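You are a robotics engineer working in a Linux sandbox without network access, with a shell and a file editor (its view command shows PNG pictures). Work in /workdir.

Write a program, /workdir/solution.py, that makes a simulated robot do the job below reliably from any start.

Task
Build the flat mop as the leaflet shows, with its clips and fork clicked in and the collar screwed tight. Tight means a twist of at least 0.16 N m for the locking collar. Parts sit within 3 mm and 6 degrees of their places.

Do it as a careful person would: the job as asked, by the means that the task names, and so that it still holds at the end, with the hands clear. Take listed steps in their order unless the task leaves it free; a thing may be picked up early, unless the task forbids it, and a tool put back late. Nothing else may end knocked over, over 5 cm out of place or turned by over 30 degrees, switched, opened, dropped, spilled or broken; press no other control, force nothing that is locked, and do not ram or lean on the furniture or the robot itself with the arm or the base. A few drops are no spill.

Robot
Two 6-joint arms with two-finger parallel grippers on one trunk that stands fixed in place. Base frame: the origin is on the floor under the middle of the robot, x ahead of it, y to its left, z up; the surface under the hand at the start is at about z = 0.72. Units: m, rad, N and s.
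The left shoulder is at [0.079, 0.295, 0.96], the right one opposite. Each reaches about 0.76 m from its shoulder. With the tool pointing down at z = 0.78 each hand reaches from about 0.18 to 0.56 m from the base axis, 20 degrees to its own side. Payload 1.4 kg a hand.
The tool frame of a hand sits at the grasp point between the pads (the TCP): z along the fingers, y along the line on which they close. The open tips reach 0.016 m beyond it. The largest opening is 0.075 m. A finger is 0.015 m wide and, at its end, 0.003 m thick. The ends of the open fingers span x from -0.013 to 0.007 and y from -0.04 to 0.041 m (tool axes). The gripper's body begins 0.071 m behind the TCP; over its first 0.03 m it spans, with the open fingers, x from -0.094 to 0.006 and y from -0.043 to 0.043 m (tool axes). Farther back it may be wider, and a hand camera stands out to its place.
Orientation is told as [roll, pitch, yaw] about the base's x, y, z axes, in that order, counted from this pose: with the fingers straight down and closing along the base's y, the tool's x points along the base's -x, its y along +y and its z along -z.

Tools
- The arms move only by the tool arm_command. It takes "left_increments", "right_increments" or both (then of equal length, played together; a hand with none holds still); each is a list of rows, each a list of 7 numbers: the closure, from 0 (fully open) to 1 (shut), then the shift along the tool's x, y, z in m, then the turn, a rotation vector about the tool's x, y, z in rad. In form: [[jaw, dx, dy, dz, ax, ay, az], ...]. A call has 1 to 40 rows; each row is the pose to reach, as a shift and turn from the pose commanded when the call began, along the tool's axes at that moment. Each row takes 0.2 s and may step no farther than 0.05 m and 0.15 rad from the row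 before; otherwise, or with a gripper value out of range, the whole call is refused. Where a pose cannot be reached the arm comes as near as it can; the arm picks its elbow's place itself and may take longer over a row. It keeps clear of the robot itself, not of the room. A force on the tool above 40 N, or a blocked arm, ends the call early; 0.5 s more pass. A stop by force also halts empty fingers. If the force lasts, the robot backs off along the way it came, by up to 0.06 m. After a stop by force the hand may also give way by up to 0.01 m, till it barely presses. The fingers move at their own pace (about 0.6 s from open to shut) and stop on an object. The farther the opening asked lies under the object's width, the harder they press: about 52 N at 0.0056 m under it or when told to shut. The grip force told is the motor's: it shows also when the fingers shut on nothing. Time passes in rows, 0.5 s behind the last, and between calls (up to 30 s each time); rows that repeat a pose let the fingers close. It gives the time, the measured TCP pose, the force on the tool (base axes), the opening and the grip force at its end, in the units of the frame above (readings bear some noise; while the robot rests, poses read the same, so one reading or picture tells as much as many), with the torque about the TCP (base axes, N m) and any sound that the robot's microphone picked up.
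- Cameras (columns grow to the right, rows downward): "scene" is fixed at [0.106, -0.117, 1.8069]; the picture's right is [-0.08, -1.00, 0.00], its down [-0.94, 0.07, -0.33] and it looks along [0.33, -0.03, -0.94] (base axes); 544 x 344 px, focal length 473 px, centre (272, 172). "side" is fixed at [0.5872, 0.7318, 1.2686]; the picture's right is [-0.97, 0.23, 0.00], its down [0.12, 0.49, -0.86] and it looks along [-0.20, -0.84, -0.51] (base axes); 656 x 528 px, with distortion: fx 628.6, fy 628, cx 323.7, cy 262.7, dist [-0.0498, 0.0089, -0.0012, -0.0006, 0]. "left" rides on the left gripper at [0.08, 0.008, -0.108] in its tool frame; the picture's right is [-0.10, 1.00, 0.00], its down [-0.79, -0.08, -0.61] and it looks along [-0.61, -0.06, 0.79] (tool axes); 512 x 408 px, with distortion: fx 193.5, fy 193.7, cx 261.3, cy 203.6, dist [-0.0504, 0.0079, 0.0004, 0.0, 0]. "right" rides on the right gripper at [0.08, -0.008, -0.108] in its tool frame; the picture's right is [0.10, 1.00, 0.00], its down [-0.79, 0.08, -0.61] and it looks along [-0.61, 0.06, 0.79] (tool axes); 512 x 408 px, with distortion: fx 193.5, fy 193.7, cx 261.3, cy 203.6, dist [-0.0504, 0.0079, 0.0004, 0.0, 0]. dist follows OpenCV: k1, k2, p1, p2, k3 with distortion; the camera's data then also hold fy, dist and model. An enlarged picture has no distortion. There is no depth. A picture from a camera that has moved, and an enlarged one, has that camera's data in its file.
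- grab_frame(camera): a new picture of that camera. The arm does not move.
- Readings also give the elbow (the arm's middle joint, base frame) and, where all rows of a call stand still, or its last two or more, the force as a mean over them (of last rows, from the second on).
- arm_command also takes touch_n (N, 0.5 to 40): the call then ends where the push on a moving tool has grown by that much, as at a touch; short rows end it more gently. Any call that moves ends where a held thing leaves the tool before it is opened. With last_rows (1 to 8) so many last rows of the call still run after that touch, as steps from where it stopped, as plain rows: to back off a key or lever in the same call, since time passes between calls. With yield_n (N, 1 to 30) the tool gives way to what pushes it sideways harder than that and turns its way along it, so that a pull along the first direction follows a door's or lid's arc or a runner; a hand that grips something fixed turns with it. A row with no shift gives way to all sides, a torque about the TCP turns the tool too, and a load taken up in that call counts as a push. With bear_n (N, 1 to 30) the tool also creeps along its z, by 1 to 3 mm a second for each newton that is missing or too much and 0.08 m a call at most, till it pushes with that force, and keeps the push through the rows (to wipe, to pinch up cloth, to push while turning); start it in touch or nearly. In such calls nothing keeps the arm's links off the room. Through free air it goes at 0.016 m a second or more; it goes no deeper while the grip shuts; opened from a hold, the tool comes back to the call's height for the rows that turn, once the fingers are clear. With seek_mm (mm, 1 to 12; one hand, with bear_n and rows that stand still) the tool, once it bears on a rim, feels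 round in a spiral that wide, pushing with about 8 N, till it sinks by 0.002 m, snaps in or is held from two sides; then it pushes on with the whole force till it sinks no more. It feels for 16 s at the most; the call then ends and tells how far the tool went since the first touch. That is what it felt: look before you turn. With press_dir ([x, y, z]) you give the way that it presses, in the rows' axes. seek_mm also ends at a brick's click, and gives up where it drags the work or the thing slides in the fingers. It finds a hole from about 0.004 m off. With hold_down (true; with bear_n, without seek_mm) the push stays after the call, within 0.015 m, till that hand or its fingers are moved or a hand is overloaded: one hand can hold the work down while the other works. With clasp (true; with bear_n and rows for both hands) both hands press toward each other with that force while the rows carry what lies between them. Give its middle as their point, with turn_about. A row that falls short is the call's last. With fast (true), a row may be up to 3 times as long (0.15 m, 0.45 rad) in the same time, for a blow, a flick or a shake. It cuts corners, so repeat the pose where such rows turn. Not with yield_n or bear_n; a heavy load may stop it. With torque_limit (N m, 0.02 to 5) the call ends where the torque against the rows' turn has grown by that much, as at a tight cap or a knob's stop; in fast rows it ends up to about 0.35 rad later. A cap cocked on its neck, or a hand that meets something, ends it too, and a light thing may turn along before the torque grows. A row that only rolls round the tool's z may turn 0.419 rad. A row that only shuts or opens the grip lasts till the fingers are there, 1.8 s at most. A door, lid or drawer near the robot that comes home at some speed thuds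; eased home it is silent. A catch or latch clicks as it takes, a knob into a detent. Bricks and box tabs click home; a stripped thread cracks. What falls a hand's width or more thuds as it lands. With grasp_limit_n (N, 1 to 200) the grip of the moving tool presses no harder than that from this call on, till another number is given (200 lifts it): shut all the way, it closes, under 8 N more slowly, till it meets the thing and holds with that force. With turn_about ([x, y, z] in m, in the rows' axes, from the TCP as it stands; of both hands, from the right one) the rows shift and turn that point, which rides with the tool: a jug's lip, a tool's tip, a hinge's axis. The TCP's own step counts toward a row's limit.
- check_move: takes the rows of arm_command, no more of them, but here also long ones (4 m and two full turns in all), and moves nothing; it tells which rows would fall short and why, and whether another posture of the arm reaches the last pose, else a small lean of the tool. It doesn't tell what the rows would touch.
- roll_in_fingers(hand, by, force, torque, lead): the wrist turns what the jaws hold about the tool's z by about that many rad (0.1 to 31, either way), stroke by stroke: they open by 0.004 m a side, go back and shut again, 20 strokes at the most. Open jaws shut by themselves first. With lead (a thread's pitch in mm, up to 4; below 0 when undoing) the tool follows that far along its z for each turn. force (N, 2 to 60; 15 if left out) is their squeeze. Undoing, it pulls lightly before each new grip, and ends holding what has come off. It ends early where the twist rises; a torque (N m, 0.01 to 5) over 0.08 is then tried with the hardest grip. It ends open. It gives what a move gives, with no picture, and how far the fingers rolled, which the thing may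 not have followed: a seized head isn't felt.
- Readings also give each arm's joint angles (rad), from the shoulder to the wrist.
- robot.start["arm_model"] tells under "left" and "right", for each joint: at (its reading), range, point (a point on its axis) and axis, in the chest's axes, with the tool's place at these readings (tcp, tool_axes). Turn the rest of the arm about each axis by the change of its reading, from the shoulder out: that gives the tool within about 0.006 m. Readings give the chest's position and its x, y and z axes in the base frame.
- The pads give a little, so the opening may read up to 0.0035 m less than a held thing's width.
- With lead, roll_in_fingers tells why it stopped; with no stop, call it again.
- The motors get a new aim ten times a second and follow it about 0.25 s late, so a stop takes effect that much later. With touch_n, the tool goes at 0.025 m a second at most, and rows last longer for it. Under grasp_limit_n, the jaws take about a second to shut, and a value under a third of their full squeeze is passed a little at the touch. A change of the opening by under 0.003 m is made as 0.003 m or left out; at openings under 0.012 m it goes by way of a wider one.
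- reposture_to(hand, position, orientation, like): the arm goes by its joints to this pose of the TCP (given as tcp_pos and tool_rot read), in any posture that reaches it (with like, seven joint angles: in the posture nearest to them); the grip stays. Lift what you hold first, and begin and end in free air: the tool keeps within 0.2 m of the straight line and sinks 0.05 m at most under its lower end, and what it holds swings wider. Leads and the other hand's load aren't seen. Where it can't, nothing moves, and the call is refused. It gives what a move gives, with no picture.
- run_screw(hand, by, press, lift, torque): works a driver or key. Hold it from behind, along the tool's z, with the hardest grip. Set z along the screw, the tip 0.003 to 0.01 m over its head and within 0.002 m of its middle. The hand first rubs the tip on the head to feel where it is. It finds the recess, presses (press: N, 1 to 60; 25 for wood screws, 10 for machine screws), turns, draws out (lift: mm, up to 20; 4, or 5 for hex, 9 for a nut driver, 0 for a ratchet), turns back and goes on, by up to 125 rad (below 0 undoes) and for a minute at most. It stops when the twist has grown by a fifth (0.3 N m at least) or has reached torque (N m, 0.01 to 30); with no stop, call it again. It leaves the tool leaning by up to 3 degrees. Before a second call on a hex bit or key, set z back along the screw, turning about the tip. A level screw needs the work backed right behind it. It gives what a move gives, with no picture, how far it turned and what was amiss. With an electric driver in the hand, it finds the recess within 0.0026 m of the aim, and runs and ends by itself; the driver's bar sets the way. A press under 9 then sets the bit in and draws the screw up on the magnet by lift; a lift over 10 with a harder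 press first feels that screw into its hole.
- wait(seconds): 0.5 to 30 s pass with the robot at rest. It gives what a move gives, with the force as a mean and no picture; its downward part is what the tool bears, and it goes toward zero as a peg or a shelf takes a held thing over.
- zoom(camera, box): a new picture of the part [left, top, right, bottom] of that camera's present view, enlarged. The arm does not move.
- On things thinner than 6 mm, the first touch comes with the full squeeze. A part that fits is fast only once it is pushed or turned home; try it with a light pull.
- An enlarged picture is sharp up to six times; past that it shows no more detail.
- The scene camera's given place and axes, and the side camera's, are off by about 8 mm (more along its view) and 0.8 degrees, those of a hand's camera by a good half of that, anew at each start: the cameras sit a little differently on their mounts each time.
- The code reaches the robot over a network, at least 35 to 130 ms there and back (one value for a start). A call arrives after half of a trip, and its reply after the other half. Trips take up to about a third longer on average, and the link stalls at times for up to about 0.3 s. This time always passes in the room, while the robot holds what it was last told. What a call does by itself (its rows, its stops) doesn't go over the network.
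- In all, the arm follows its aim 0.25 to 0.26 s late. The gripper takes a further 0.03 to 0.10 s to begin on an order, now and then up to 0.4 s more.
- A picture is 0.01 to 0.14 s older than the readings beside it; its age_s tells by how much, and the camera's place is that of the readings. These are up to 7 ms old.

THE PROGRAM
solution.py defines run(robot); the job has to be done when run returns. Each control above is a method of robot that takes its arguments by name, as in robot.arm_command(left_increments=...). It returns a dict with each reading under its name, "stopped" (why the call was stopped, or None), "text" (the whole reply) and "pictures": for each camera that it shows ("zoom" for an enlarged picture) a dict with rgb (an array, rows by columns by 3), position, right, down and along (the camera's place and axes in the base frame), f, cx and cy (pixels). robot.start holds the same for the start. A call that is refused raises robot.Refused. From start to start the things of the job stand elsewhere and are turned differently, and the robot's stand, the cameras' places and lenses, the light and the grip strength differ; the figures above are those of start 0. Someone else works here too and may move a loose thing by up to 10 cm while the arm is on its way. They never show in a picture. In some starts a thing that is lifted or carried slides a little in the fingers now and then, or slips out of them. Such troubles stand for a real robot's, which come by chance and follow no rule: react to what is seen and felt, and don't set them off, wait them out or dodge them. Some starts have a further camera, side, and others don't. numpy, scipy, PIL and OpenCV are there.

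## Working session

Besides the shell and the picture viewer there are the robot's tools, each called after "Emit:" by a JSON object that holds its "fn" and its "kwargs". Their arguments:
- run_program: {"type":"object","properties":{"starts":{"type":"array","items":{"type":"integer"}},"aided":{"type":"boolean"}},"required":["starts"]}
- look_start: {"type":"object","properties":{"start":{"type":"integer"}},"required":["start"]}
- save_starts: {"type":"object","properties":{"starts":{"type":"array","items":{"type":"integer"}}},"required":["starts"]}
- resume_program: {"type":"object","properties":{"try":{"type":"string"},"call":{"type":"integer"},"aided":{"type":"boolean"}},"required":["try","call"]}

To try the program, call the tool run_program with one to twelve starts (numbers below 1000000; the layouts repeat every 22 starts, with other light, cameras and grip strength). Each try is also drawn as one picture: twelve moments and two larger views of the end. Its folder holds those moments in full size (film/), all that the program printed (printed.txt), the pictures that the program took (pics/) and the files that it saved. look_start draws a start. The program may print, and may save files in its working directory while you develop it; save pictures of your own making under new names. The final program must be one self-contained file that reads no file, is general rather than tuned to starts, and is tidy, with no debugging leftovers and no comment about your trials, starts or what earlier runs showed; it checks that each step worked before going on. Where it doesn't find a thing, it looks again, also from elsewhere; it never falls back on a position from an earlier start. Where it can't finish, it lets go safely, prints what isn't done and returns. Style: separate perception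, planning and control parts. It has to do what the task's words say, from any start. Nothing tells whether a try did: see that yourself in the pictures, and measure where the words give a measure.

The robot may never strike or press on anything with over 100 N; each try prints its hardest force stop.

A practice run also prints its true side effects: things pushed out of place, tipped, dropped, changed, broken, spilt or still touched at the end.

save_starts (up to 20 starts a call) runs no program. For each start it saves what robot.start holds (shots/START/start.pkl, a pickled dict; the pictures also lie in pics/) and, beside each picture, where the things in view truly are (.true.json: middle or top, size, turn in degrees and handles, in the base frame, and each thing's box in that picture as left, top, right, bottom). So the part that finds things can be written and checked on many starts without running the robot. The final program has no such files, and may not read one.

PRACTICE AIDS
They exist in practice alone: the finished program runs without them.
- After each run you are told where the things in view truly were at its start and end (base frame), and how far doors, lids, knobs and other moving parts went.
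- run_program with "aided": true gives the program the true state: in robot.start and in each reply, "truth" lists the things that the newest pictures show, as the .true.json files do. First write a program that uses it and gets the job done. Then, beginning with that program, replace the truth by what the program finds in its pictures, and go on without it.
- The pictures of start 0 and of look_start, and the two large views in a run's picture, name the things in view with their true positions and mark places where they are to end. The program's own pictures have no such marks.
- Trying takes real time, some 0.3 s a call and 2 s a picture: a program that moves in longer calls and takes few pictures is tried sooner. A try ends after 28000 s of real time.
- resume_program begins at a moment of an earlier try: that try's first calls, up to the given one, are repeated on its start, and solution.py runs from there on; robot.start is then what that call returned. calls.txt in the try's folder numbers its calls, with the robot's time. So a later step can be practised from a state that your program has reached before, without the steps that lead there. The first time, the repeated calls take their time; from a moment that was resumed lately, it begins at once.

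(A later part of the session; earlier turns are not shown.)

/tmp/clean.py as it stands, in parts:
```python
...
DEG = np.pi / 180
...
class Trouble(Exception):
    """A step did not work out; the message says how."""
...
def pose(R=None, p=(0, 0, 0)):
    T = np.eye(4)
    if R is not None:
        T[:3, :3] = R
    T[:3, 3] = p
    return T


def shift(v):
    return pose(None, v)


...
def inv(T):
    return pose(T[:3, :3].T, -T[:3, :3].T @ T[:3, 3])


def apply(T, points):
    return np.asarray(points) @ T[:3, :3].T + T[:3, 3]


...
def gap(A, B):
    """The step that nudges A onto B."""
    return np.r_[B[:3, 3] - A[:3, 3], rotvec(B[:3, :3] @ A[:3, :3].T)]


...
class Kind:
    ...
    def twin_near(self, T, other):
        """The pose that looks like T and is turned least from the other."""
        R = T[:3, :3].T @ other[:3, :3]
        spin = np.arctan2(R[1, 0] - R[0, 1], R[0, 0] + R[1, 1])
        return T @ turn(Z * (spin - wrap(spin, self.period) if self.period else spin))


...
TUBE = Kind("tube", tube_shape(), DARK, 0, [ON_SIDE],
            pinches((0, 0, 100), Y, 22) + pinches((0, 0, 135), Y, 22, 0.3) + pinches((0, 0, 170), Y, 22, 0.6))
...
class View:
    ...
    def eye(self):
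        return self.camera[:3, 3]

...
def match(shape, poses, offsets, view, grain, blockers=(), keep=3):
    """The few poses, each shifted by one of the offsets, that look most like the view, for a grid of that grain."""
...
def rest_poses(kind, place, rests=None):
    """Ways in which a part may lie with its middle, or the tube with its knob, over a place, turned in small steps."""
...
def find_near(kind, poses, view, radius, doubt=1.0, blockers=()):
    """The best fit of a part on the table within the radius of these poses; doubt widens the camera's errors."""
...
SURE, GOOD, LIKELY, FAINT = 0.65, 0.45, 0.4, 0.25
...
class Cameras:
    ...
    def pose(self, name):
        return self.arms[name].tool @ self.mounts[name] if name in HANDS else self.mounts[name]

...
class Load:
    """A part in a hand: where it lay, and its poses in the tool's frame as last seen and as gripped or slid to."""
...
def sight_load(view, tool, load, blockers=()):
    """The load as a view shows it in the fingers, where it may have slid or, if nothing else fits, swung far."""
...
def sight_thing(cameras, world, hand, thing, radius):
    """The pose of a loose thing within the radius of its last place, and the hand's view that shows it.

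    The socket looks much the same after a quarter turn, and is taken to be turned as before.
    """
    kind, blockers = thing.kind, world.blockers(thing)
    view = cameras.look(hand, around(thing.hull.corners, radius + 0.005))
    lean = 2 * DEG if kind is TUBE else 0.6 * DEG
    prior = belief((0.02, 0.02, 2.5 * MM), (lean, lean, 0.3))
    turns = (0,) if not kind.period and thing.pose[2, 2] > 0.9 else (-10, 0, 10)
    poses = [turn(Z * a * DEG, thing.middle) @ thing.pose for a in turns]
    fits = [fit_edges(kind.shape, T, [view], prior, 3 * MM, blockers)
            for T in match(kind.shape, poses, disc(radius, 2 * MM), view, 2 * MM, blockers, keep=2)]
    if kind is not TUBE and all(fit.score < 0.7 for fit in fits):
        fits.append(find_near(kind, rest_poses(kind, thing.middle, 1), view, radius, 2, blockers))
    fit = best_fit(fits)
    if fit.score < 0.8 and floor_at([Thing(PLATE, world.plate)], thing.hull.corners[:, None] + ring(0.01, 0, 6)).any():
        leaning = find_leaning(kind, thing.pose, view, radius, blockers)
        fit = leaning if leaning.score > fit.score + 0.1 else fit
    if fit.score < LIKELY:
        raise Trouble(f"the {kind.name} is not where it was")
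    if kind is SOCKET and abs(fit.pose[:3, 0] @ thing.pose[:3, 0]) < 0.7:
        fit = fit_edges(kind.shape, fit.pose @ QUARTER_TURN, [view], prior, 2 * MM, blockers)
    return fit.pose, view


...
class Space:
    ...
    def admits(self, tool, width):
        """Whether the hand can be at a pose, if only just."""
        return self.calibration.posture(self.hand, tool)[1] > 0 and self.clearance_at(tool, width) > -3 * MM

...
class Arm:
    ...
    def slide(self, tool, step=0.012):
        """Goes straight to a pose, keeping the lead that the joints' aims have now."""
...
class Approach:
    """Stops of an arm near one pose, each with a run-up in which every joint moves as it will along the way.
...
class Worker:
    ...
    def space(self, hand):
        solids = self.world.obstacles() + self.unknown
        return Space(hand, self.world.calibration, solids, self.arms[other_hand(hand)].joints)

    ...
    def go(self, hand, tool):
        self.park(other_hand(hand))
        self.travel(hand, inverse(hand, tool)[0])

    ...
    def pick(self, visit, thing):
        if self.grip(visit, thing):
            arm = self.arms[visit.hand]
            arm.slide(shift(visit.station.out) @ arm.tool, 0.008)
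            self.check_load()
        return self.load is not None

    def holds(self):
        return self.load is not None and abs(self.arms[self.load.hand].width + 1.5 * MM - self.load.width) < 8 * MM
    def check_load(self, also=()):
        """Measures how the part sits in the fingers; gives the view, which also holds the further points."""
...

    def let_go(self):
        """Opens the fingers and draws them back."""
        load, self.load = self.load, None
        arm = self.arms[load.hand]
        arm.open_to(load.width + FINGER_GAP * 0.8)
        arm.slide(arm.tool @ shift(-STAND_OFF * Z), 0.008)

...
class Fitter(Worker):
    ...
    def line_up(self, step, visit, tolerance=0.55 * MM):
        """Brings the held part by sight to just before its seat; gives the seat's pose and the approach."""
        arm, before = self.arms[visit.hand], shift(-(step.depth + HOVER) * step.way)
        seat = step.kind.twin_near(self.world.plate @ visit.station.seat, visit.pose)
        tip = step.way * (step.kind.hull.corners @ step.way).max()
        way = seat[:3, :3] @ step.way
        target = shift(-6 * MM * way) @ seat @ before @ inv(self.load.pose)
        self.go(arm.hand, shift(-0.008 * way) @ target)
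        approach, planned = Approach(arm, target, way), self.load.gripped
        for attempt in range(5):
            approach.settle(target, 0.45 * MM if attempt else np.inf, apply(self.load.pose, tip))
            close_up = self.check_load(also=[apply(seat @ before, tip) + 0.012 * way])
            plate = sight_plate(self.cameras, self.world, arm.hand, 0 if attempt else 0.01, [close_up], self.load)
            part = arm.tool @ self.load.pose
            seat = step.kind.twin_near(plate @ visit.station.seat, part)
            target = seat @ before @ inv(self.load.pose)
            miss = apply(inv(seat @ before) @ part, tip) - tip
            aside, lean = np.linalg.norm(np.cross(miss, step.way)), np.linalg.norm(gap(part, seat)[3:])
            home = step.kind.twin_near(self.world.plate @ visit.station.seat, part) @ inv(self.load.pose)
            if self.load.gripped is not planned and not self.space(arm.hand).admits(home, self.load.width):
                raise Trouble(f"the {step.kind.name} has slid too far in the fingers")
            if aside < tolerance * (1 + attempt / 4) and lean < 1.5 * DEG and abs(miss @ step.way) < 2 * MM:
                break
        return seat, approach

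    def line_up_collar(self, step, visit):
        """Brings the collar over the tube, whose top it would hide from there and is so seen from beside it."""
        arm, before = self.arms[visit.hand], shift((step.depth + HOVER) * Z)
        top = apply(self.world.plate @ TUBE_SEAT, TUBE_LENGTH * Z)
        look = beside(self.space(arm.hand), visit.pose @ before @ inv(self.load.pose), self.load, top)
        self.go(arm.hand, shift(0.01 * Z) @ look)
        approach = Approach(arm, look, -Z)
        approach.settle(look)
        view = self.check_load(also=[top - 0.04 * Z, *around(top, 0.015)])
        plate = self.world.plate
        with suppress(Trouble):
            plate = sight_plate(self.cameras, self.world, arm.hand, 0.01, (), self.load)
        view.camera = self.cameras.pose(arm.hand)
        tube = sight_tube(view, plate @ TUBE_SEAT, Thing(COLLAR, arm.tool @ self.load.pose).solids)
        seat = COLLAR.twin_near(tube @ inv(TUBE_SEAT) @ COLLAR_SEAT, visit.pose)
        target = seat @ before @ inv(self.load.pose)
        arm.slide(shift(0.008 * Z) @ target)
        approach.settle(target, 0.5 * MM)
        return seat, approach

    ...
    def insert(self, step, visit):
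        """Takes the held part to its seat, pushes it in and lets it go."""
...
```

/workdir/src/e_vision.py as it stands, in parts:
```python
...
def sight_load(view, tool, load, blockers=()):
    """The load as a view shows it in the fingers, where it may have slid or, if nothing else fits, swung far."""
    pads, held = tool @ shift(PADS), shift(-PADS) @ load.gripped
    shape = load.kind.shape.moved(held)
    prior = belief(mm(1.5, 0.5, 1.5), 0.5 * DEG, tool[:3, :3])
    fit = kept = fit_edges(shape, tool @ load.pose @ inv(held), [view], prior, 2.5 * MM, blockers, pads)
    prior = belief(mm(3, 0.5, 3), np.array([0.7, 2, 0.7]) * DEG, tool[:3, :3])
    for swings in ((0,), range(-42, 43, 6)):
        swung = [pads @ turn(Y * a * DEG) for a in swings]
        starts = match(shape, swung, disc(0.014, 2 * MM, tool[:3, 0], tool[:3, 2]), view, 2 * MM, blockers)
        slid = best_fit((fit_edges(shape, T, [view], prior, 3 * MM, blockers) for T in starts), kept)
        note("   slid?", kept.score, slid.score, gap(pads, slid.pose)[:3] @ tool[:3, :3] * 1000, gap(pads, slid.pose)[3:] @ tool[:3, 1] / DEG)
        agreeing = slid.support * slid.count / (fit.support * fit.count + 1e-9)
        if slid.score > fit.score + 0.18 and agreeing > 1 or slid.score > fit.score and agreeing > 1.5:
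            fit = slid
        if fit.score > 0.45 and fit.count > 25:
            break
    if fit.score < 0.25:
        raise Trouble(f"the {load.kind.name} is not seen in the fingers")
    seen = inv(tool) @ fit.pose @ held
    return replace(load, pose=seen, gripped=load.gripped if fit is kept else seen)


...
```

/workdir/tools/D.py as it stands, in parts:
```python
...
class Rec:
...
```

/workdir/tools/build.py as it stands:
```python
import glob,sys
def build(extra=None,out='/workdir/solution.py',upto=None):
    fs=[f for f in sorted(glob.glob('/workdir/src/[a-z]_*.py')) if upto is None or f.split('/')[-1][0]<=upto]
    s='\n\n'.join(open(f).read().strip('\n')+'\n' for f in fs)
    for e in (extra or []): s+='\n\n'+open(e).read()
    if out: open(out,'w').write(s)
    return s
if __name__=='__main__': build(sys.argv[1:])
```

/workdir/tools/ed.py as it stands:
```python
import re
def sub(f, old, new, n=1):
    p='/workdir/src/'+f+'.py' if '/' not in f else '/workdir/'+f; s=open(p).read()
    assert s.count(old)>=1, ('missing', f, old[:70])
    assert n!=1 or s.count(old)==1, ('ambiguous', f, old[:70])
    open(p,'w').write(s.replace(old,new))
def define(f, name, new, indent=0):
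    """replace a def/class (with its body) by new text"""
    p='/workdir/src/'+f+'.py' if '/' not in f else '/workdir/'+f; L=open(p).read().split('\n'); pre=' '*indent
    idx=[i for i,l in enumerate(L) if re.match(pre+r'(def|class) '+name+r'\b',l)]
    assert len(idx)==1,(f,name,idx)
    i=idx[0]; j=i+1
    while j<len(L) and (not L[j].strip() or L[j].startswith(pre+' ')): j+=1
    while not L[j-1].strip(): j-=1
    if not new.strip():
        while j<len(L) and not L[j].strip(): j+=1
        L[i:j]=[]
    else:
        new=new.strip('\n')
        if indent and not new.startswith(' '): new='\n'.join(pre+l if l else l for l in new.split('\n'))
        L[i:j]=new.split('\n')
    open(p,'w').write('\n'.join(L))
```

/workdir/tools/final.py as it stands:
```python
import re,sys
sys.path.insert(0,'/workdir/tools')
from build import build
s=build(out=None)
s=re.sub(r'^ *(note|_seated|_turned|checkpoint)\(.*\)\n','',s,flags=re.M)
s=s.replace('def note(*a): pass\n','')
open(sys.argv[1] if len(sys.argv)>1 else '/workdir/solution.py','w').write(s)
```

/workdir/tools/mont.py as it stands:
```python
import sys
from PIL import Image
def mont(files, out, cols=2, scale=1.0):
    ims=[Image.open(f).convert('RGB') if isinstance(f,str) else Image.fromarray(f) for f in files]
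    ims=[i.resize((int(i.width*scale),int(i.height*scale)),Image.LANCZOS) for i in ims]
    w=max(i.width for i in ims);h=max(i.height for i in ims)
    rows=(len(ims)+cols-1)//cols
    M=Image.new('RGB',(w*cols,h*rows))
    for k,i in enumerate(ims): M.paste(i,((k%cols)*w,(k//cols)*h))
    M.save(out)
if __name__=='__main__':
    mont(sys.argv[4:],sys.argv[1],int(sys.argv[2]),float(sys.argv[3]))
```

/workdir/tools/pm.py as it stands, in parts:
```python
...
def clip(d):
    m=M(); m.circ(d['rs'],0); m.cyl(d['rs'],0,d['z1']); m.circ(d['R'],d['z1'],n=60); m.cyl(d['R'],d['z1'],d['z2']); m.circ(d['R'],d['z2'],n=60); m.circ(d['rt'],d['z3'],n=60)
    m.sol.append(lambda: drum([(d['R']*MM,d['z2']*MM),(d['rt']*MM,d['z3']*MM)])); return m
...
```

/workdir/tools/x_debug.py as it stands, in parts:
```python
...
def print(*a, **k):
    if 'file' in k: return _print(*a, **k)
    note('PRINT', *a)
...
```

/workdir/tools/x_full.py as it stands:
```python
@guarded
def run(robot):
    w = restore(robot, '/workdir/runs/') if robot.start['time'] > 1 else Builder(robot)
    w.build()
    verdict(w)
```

View /workdir/view/a.png

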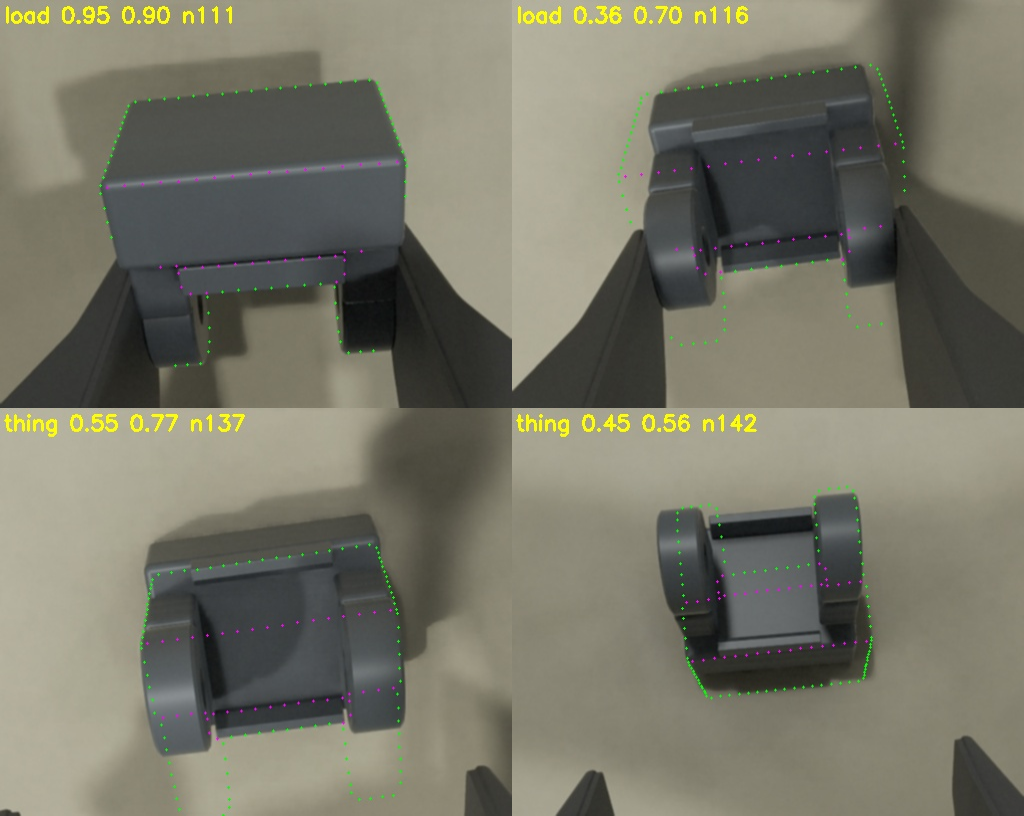

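```bash
cd /workdir; grep -n "_record('load'\|_record('thing'" tools/x_debug.py | cut -c1-330; cat tools/py; python - <<'EOF'
import sys; sys.path.insert(0,'tools')
from ed import *
sub('e_vision','''    for swings in ((0,), range(-42, 43, 6)):
''','''    for swings, needed in (((0,), 0), (range(-42, 43, 6), 0), (range(-108, 109, 6), SURE)):
''')
sub('e_vision','''        if slid.score > fit.score + 0.18 and agreeing > 1 or slid.score > fit.score and agreeing > 1.5:
            fit = slid
''','''        better = slid.score > fit.score + 0.18 and agreeing > 1 or slid.score > fit.score and agreeing > 1.5
        if better and slid.score > needed:
            fit = slid
''')
EOF
```

```text
59:                    _record('load', view=a[0], tool=a[1], kind=a[2].kind.name, pose=a[2].pose, gripped=a[2].gripped, width=a[2].width, blockers=a[3], result=res and res.pose, truth=_truth(a[2].kind, apply(a[1] @ a[2].pose, a[2].kind.middle)))
62:                    _record('thing', view=views[0], kind=a[3].kind.name, pose=a[3].pose, result=f.pose, blockers=a[1].blockers(a[3]), truth=_truth(a[3].kind, apply(f.pose, a[3].kind.middle)))
#!/bin/bash
OMP_NUM_THREADS=1 OPENBLAS_NUM_THREADS=1 PYTHONPATH=$PYTHONPATH:/workdir/tools exec python "$@"
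```

```bash
cd /workdir; cat tools/S.py | head -20; cat > /tmp/t1.py <<'EOF'
from D import *
import re,time
# load records whose logged fit was poor
n=0
for f in sorted(glob.glob('/workdir/runs/0[456]*/log.txt')):
    run=f.split('/')[-2]
    for l in open(f):
        m=re.match(r'\[(\d+) \d+s\]\s+load ([\d.]+) ([\d.]+) n(\d+)',l)
        if not m: continue
        sc=float(m[2])*(0.4+0.6*float(m[3]))*min(1,int(m[4])/25)
        if sc>0.45 and int(m[4])>25: continue
        p=glob.glob(f'/workdir/runs/{run}/rec/{int(m[1]):03d}_load.pkl')
        if not p: continue
        r=Rec(p[0]); 
        load=Load('left',r.kind,r.width,np.eye(4),r.pose,r.gripped)
        try: new=sight_load(r.view,r.tool,load,r.blockers).pose
        except Trouble as t: new=None
        n+=1
        if (new is None)!=(r.result is None) or (new is not None and np.linalg.norm(gap(new,r.result)[3:])>3*DEG):
            print(run,m[1],r.kind.name,'%.2f'%sc,None if new is None else np.round(gap(r.pose,new)[3:]/DEG), None if r.result is None else np.round(gap(r.pose,r.result)[3:]/DEG), r.truth)
print(n)
EOF
tools/py /tmp/t1.py
```

```text
import sys; sys.path.insert(0,'/workdir/tools')
import glob as _g
for _f in sorted(_g.glob('/workdir/src/[a-z]_*.py')): exec(compile(open(_f).read(),_f,'exec'))
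from mont import mont
import pickle,time,glob,json
np.set_printoptions(precision=3,suppress=True,linewidth=170)
041_start10 493 pin 0.59 [  1. -19.   1.] [ 0.  0. -0.] err [-3.3  6.2 -9.3] true [0.473, -0.163, 0.771] yaw -153.0 tilt 17
041_start10 520 pin 0.55 [  0. -18.   0.] [ 0.  0. -0.] err [-3.3  5.4 -9.6] true [0.474, -0.161, 0.771] yaw -152.0 tilt 18
041_start10 544 pin 0.55 [  0. -18.   0.] [-0.  0.  0.] err [ -2.5   5.  -10. ] true [0.466, -0.166, 0.774] yaw -153.0 tilt 17
041_start10 581 pin 0.54 [  0. -19.   0.] [ 0.  0. -0.] err [ -2.8   5.8 -10.3] true [0.478, -0.16, 0.772] yaw -153.0 tilt 18
062_start71 238 fork 0.30 [ -1. -87.  -3.] [ 0.  1. -2.] err [ 4.6  5.2 19.8] true [0.422, 0.099, 0.743] yaw -27.0 tilt 4
50
```

```bash
cd /workdir; cat > /tmp/t2.py <<'EOF'
from D import *
import re,time
n=0
for f in sorted(glob.glob('/workdir/runs/0[3456]*/log.txt')):
    run=f.split('/')[-2]
    for l in open(f):
        m=re.match(r'\[(\d+) \d+s\]\s+thing ([\d.]+) ([\d.]+) n(\d+)',l)
        if not m: continue
        sc=float(m[2])*(0.4+0.6*float(m[3]))*min(1,int(m[4])/25)
        if sc>0.7: continue
        p=glob.glob(f'/workdir/runs/{run}/rec/{int(m[1]):03d}_thing.pkl')
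        if not p: continue
        r=Rec(p[0]); k=r.kind
        if k is TUBE: continue
        mid=apply(r.pose,k.middle)
        a=find_near(k,rest_poses(k,mid),r.view,0.02,2,r.blockers)
        n+=1
        if a.score>max(sc,0.4)-0.02 and abs(a.pose[2,2]-r.result[2,2])>0.2:
            print(run,m[1],k.name,'%.2f -> %.2f'%(sc,a.score),'tilt %.0f -> %.0f'%(np.degrees(np.arccos(r.result[2,2].clip(-1,1))),np.degrees(np.arccos(a.pose[2,2].clip(-1,1)))), r.truth)
print(n)
EOF
tools/py /tmp/t2.py
```

```text
049_start30 150 clip 0.45 -> 0.94 tilt 0 -> 52 err [-2.9  1.  -1.8] true [0.346, -0.261, 0.731] yaw 134.0 tilt 50
049_start30 156 clip 0.31 -> 0.92 tilt 0 -> 51 err [-2.8 -0.9 -1.9] true [0.346, -0.261, 0.731] yaw 134.0 tilt 50
049_start33 114 clip 0.49 -> 0.93 tilt 53 -> 180 err [-8.5  0.5  3. ] true [0.418, 0.007, 0.729] yaw -126.0 tilt 180
049_start33 140 clip 0.57 -> 0.86 tilt 52 -> 180 err [-11.4   0.8  -0.3] true [0.423, -0.001, 0.729] yaw -112.0 tilt 180
049_start33 144 clip 0.47 -> 0.93 tilt 52 -> 180 err [-10.9   1.2  -2.3] true [0.423, -0.001, 0.729] yaw -112.0 tilt 180
062_start71 245 fork 0.47 -> 0.86 tilt 91 -> 0 err [-3.6 -8.6 -3.1] true [0.425, 0.103, 0.742] yaw -29.0 tilt 0
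062_start71 249 fork 0.33 -> 0.76 tilt 91 -> 0 err [ 3.7  3.8 -9.7] true [0.425, 0.103, 0.742] yaw -29.0 tilt 0
246
```

```bash
cd /workdir; grep -n "rest_poses(" src/*.py | cut -c1-170; python - <<'EOF'
import sys; sys.path.insert(0,'tools')
from ed import *
sub('e_vision','rest_poses(kind, thing.middle, 1), view','rest_poses(kind, thing.middle), view')
sub('i_worker','''    def let_go(self):
''','''    def check_room(self, planned, tool):
        """Makes sure that the hand can still take the load, which may have slid since the plan, to a tool's pose."""
        load = self.load
        swung = np.linalg.norm(gap(planned.pose, load.pose)[3:]) > 25 * DEG
        if swung or load.gripped is not planned.gripped and not self.space(load.hand).admits(tool, load.width):
            raise Trouble(f"the {load.kind.name} has slid too far in the fingers")

    def let_go(self):
''')
sub('i_worker','''        arm = self.arms[visit.hand]
        self.go(arm.hand, shift(visit.station.out) @ visit.tool)
        with suppress(Trouble):
            self.check_load()
        tool = visit.pose @ inv(self.load.pose)
''','''        arm, planned = self.arms[visit.hand], self.load
        self.go(arm.hand, shift(visit.station.out) @ visit.tool)
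        with suppress(Trouble):
            self.check_load()
        tool = visit.pose @ inv(self.load.pose)
        self.check_room(planned, tool)
''')
sub('j_fitter','approach, planned = Approach(arm, target, way), self.load.gripped','approach, planned = Approach(arm, target, way), self.load')
sub('j_fitter','''            home = step.kind.twin_near(self.world.plate @ visit.station.seat, part) @ inv(self.load.pose)
            if self.load.gripped is not planned and not self.space(arm.hand).admits(home, self.load.width):
                raise Trouble(f"the {step.kind.name} has slid too far in the fingers")
''','''            home = step.kind.twin_near(self.world.plate @ visit.station.seat, part) @ inv(self.load.pose)
            self.check_room(planned, home)
''')
sub('j_fitter','''        approach = Approach(arm, look, -Z)
''','''        approach, planned = Approach(arm, look, -Z), self.load
''')
sub('j_fitter','''        target = seat @ before @ inv(self.load.pose)
        arm.slide(shift(0.008 * Z) @ target)
''','''        target = seat @ before @ inv(self.load.pose)
        self.check_room(planned, seat @ inv(self.load.pose))
        arm.slide(shift(0.008 * Z) @ target)
''')
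EOF
python tools/final.py /tmp/clean.py; python tools/lint.py /tmp/clean.py; ls runs/062_start71/ck_*; grep -n "" runs/062_start71/calls.txt | sed -n 234,239p | cut -c1-100; cat tools/mkm.sh
```

```text
src/d_perception.py:282:def rest_poses(kind, place, rests=None):
src/e_search.py:108:        poses = [shift(floor * Z) @ T for T in rest_poses(kind, place, None if fallen else 1)]
src/e_search.py:124:                fit = find_near(LEAFLET, [T for T in rest_poses(LEAFLET, place) if T[0, 0] > 0.8], view, 0.09, 10)
src/e_vision.py:150:        poses = [PLATE.twin_near(T, world.plate) for T in rest_poses(PLATE, place)]
src/e_vision.py:230:        fits.append(find_near(kind, rest_poses(kind, thing.middle, 1), view, radius, 2, blockers))
unused top run
2845 lines; over 120: 0 over 125: 0 max 120
runs/062_start71/ck_054.pkl
runs/062_start71/ck_066.pkl
runs/062_start71/ck_087.pkl
runs/062_start71/ck_122.pkl
runs/062_start71/ck_153.pkl
runs/062_start71/ck_166.pkl
runs/062_start71/ck_193.pkl
runs/062_start71/ck_204.pkl
runs/062_start71/ck_224.pkl
runs/062_start71/ck_249.pkl
runs/062_start71/ck_263.pkl
runs/062_start71/ck_275.pkl
runs/062_start71/ck_301.pkl
runs/062_start71/ck_317.pkl
runs/062_start71/ck_336.pkl
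runs/062_start71/ck_369.pkl
runs/062_start71/ck_416.pkl
runs/062_start71/ck_428.pkl
runs/062_start71/ck_467.pkl
runs/062_start71/ck_499.pkl
runs/062_start71/ck_530.pkl
runs/062_start71/ck_847.pkl
234:234 393.8 s arm_command
235:235 395.6 s arm_command
236:236 395.7 s zoom
237:237 401.8 s arm_command
238:238 401.9 s zoom
239:239 404.6 s arm_command
#!/bin/bash
# tools/mkm.sh 'stmt' RUN/ck_NNN.pkl ...  -> debug build that picks the checkpoint by the robot's time
cd /workdir; stmt="$1"; shift
python - "$stmt" "$@" <<'P'
import sys
d={}
for c in sys.argv[2:]:
    run,n=c.split('/')[0],int(c[-7:-4])
    t=[float(l.split()[1]) for l in open(f'/workdir/runs/{run}/calls.txt') if l.split()[0]==str(n)][0]; d[t]=c
open('tools/x_full.py','w').write(f'''@guarded
def run(robot):
    d = {d!r}
    w = restore(robot, '/workdir/runs/' + d[min(d, key=lambda t: abs(t - robot.start['time']))])
    {sys.argv[1]}
    verdict(w)
''')
print(d)
P
python tools/build.py tools/x_debug.py tools/x_full.py
```

```bash
cd /workdir; tools/mkm.sh 'until(w, 6)' 062_start71/ck_224.pkl; sed -n 220,225p runs/062_start71/calls.txt
```

```text
{374.6: '062_start71/ck_224.pkl'}
220 370.6 s arm_command
221 371.6 s arm_command
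222 374.2 s arm_command
223 374.2 s zoom
224 374.6 s zoom
225 377.3 s arm_command
```

Emit:
{"fn": "resume_program", "kwargs": {"try": "062_start71", "call": 222, "aided": true}}

```text
start 71: the program ran to its end; ended at 545 s after 96 calls; force stops 0; side effects: none; picture: runs/064_start71/film.png
truly, at the start (base frame, m): mop plate middle [0.41, -0.107, 0.729], turned -168.0 degrees; handle socket middle [0.645, -0.304, 0.759], turned -56.0 degrees; pivot pin middle [0.613, -0.089, 0.728], turned -143.0 degrees; handle tube middle [0.481, -0.281, 0.834], turned -56.0 degrees; cloth clip middle [0.5, 0.135, 0.73], turned -147.0 degrees; cloth clip middle [0.541, 0.057, 0.73], turned 12.0 degrees; cloth clip middle [0.621, 0.057, 0.73], turned -107.0 degrees; cloth clip middle [0.575, 0.197, 0.73], turned -5.0 degrees; swivel fork middle [0.367, 0.061, 0.736], turned 71.0 degrees; locking collar middle [0.305, -0.239, 0.733], turned -25.0 degrees; handle stand middle [0.481, -0.281, 0.745], turned -56.0 degrees; brown card box lid flap middle [0.533, 0.375, 0.721], turned to 0.0 degrees (shut 90.0, open 0.0)
truly, at the end (base frame, m): mop plate middle [0.408, -0.107, 0.729], turned -167.0 degrees; handle socket middle [0.409, -0.107, 0.783], turned 13.0 degrees; pivot pin middle [0.613, -0.089, 0.728], turned -143.0 degrees; handle tube middle [0.481, -0.281, 0.834], turned -56.0 degrees; cloth clip middle [0.311, -0.105, 0.739], turned -8.0 degrees; cloth clip middle [0.321, -0.15, 0.739], turned 35.0 degrees; cloth clip middle [0.506, -0.108, 0.739], turned -127.0 degrees; cloth clip middle [0.496, -0.064, 0.739], turned 18.0 degrees; swivel fork middle [0.408, -0.107, 0.751], turned 13.0 degrees; locking collar middle [0.305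, -0.239, 0.733], turned -25.0 degrees; brown card box right lid wing middle [0.432, 0.471, 0.721], turned to 0.0 degrees (shut 90.0, open 0.0); handle stand middle [0.481, -0.281, 0.745], turned -56.0 degrees; brown card box right back ear middle [0.422, 0.578, 0.721], turned to 0.0 degrees (shut 90.0, open 0.0); brown card box lid flap middle [0.533, 0.375, 0.721], turned to 0.0 degrees (shut 90.0, open 0.0); brown card box lid middle [0.533, 0.474, 0.721], turned to 0.0 degrees (shut 90.0, open 0.0)
truly, parts that move: brown card box lid flap turns from 90 (shut) to 0 (open) degrees: 0 at the start, 0 to 0 on the way, 0 at the end; brown card box right lid wing turns from 90 (shut) to 0 (open) degrees: 0 at the start, 0 to 0 on the way, 0 at the end; brown card box right back ear turns from 90 (shut) to 0 (open) degrees: 0 at the start, 0 to 0 on the way, 0 at the end; brown card box lid turns from 90 (shut) to 0 (open) degrees: 0 at the start, 0 to 0 on the way, 0 at the end; brown card box left lid wing turns from 90 (shut) to 0 (open) degrees: 0 at the start, 0 to 0 on the way, 0 at the end; brown card box back wall turns from 90 (shut) to 0 (open) degrees: -0 at the start, -0 to -0 on the way, -0 at the end; brown card box left back ear turns from 90 (shut) to 0 (open) degrees: 0 at the start, 0 to 0 on the way, 0 at the end
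```

```bash
cd /workdir && ls && cat tools/mk.sh && cat tools/final.py && ls runs | tail -15
```

```text
exp.py
pics
runs
shots
solution.py
src
src_bak_025
src_bak_030
src_bak_031
src_bak_033
src_bak_036
src_bak_042
src_bak_049
src_bak_054
src_bak_061
start0
tools
view
#!/bin/bash
# tools/mk.sh [checkpoint]  -> debug build
cd /workdir
cat > tools/x_full.py <<F
@guarded
def run(robot):
    w = restore(robot, '/workdir/runs/$1') if robot.start['time'] > 1 else Builder(robot)
    ${2:-w.build()}
    verdict(w)
F
python tools/build.py tools/x_debug.py tools/x_full.py
cd /tmp && python -c "
import sys; sys.path.insert(0,'/workdir'); import solution"
import re,sys
sys.path.insert(0,'/workdir/tools')
from build import build
s=build(out=None)
s=re.sub(r'^ *(note|_seated|_turned|checkpoint)\(.*\)\n','',s,flags=re.M)
s=s.replace('def note(*a): pass\n','')
open(sys.argv[1] if len(sys.argv)>1 else '/workdir/solution.py','w').write(s)
062_start72
062_start73
062_start74
062_start75
063_start76
063_start77
063_start78
063_start79
063_start80
063_start81
063_start82
063_start83
063_start84
063_start85
064_start71
```

```bash
cd /workdir && cat tools/tr.sh; tail -40 runs/064*/log.txt | cut -c1-200
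```

```text
#!/bin/bash
# troubles per run
for d in /workdir/runs/$1_*; do echo "== $(basename $d) $(grep -c 'CHECKPOINT step' $d/log.txt) steps; $(tail -1 $d/log.txt)"; grep "TROUBLE\|Error" $d/log.txt | sed 's/ [0-9]*s\] TROUBLE/]/' | cut -c1-130 | awk '{k=$0; sub(/^\[[0-9]*\] /,"",k); if (k!=p) printf "%s%s", (NR>1?"\n":""), $0; else printf " +"; p=k} END {print ""}' | head -${2:-8}; done
[292 12s] line 0 [-0.19  1.79  7.11] [ 0.4  -0.2   0.13]
[293 12s]    settle [ 0.65 -0.76 -0.06]
[294 13s]    settle [ 0.95 -0.99  0.04]
[295 13s]    settle [-0.83 -0.49 -0.69]
[296 13s]    settle [-0.61  0.77 -0.92]
[297 13s]    settle [-0.83 -0.2   0.23]
[297 13s]    lead [-2.84  1.98  2.   -5.75 -1.52 -3.83] run [ 1. -1. -1.  1.  1.  1.] q [ 0.46  0.35  2.08  0.22 -0.18 -0.28] [ 1.02 -0.27 -1.25]
[298 13s]    slid? 0.629 0.630 [ 0.78 -0.31 -1.9 ] 0.403
[298 13s]   load 0.82 0.61 n173 [ 0.68 -0.28 -1.76  0.09  0.35  0.04] err [ 3.4 -0.   0.3] true [0.407, -0.107, 0.816] yaw 13.0 tilt 1
[299 13s]   plate 0.92 0.92 n342 err [3.5 0.3 0.7] true [0.408, -0.107, 0.729] yaw -167.0 tilt 0 yaw 12.4
[299 13s]    fused [ 0. -0.  0.] [-0.03  0.02  0.02] of [-0.14  0.15 -0.63]
[299 13s] line 1 [-0.95  0.02 -0.21] [-0.03 -0.1   0.11]
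[300 13s]    settle [-0.67 -0.28  0.29]
[301 13s]    settle [1.83 0.42 1.52]
[302 13s]    settle [0.22 0.64 0.21]
[303 13s]    settle [ 0.91 -0.19  0.12]
[304 13s]    settle [-1.01 -0.05 -0.05]
[305 13s]    settle [-0.16  0.77  0.43]
[305 13s]    lead [ -5.09   3.77   5.05 -10.06  -4.39  -1.61] run [ 1. -1. -1.  1.  1.  1.] q [ 0.46  0.35  2.08  0.21 -0.18 -0.28] [ 0.36 -1.51 -2.25]
[306 13s]    slid? 0.671 0.666 [ 0.78 -0.28 -1.88] 0.411
[306 13s]   load 0.88 0.60 n173 [ 0.67 -0.26 -1.75  0.09  0.35 -0.02] err [ 2.9 -0.2 -0.2] true [0.408, -0.106, 0.817] yaw 13.0 tilt 1
[307 13s]   plate 0.90 0.92 n350 err [3.1 0.1 0.1] true [0.408, -0.107, 0.729] yaw -167.0 tilt 0 yaw 12.5
[307 13s]    fused [ 0.01  0.   -0.  ] [-0.02  0.    0.  ] of [ 0.13  0.2  -0.07]
[307 13s] line 2 [0.3  0.85 0.98] [-0.27  0.32 -0.11]
[308 13s]    settle [-0.36  0.18  0.74]
[308 13s]    lead [-6.04  5.82  3.03 -7.   -6.6  -5.28] run [ 1. -1. -1.  1.  1.  1.] q [ 0.46  0.35  2.08  0.21 -0.18 -0.28] [ 0.68 -1.33 -2.54]
[309 13s]    slid? 0.659 0.660 [ 0.77 -0.27 -1.86] 0.444
[309 13s]   load 0.87 0.60 n173 [ 0.69 -0.25 -1.75  0.11  0.36 -0.01] err [ 3.6 -0.7 -0.4] true [0.407, -0.106, 0.817] yaw 13.0 tilt 0
[310 14s]   plate 0.91 0.93 n352 err [ 3.1  0.  -0. ] true [0.408, -0.107, 0.729] yaw -167.0 tilt 0 yaw 12.4
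[310 14s]    fused [ 0. -0.  0.] [-0.01  0.01  0.01] of [0.11 0.23 0.01]
[310 14s] line 3 [-0.33  0.33  0.81] [0.05 0.04 0.21]
[311 14s] IN socket entered 13.140 of 12.000 [ 0.3 -0.9  1.1]
[313 14s] LACK 0.000 0.013 [-0.1 -0.9 -7.1]
[315 14s]   cmd right 1 {} F [-0.7  0.3  0.1] T [ 0.03  0.02 -0.01] w 47.8 | 
[317 14s]   plate 0.79 0.85 n211 err [3.1 0.4 0.5] true [0.408, -0.107, 0.729] yaw -167.0 tilt 0 yaw 12.6
[317 14s]    fused [ 0.01 -0.05 -0.  ] [-0.27  0.01  0.01] of [ 0.02 -0.05 -0.47]
[318 14s] SEATED socket [ 0.03 -1.1   0.38 -0.39  0.13 -0.07] 0.758 err [ 2.2  0.  -0.2] true [0.409, -0.107, 0.783] yaw 13.0 tilt 0
[318 14s] PRINT The socket is on.
[319 14s] VERDICT so [-1  0 54] y0 t0 | pi [-204   29   -1] y24 t0 | tu [-32 186 105] y0 t0 | cl [ 94 -24  10] y0 t0 | cl [94 22 10] y0 t0 | cl [-95  23  10] y0 t0 | cl [-95 -22  10] y0 t0 | fo [ 0  0
[319 14s] END
```

```bash
cd /workdir && cp -r src src_bak_064 && python tools/final.py && python tools/lint.py solution.py && grep -n "truth\|open(\|pickle\|note(" solution.py | head; wc -l solution.py; sed -n 1,40p solution.py
```

```text
unused top run
2845 lines; over 120: 0 over 125: 0 max 120
2844 solution.py
"""Builds the flat mop with two arms: clips, fork, socket, pin, tube and collar.

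The file has four parts: geometry and part models, perception, planning and control.
Poses are 4 x 4 matrices; units are m, rad, N and s.
"""
import itertools
import re
from contextlib import contextmanager, nullcontext, suppress
from copy import copy
from dataclasses import dataclass, field, replace
from functools import cached_property

import cv2
import numpy as np
from scipy.sparse.csgraph import dijkstra
from scipy.spatial import ConvexHull
from scipy.spatial.distance import cdist
from scipy.spatial.transform import Rotation

MM = 1e-3
DEG = np.pi / 180
X, Y, Z = np.eye(3)
TABLE_Z = 0.72


class Trouble(Exception):
    """A step did not work out; the message says how."""


# =============================================================================
# Geometry
# =============================================================================

def unit(v):
    v = np.asarray(v, float)
    return v / np.maximum(np.linalg.norm(v, axis=-1, keepdims=True), 1e-12)


def rot(vector):
    return cv2.Rodrigues(np.asarray(vector, float))[0]
```

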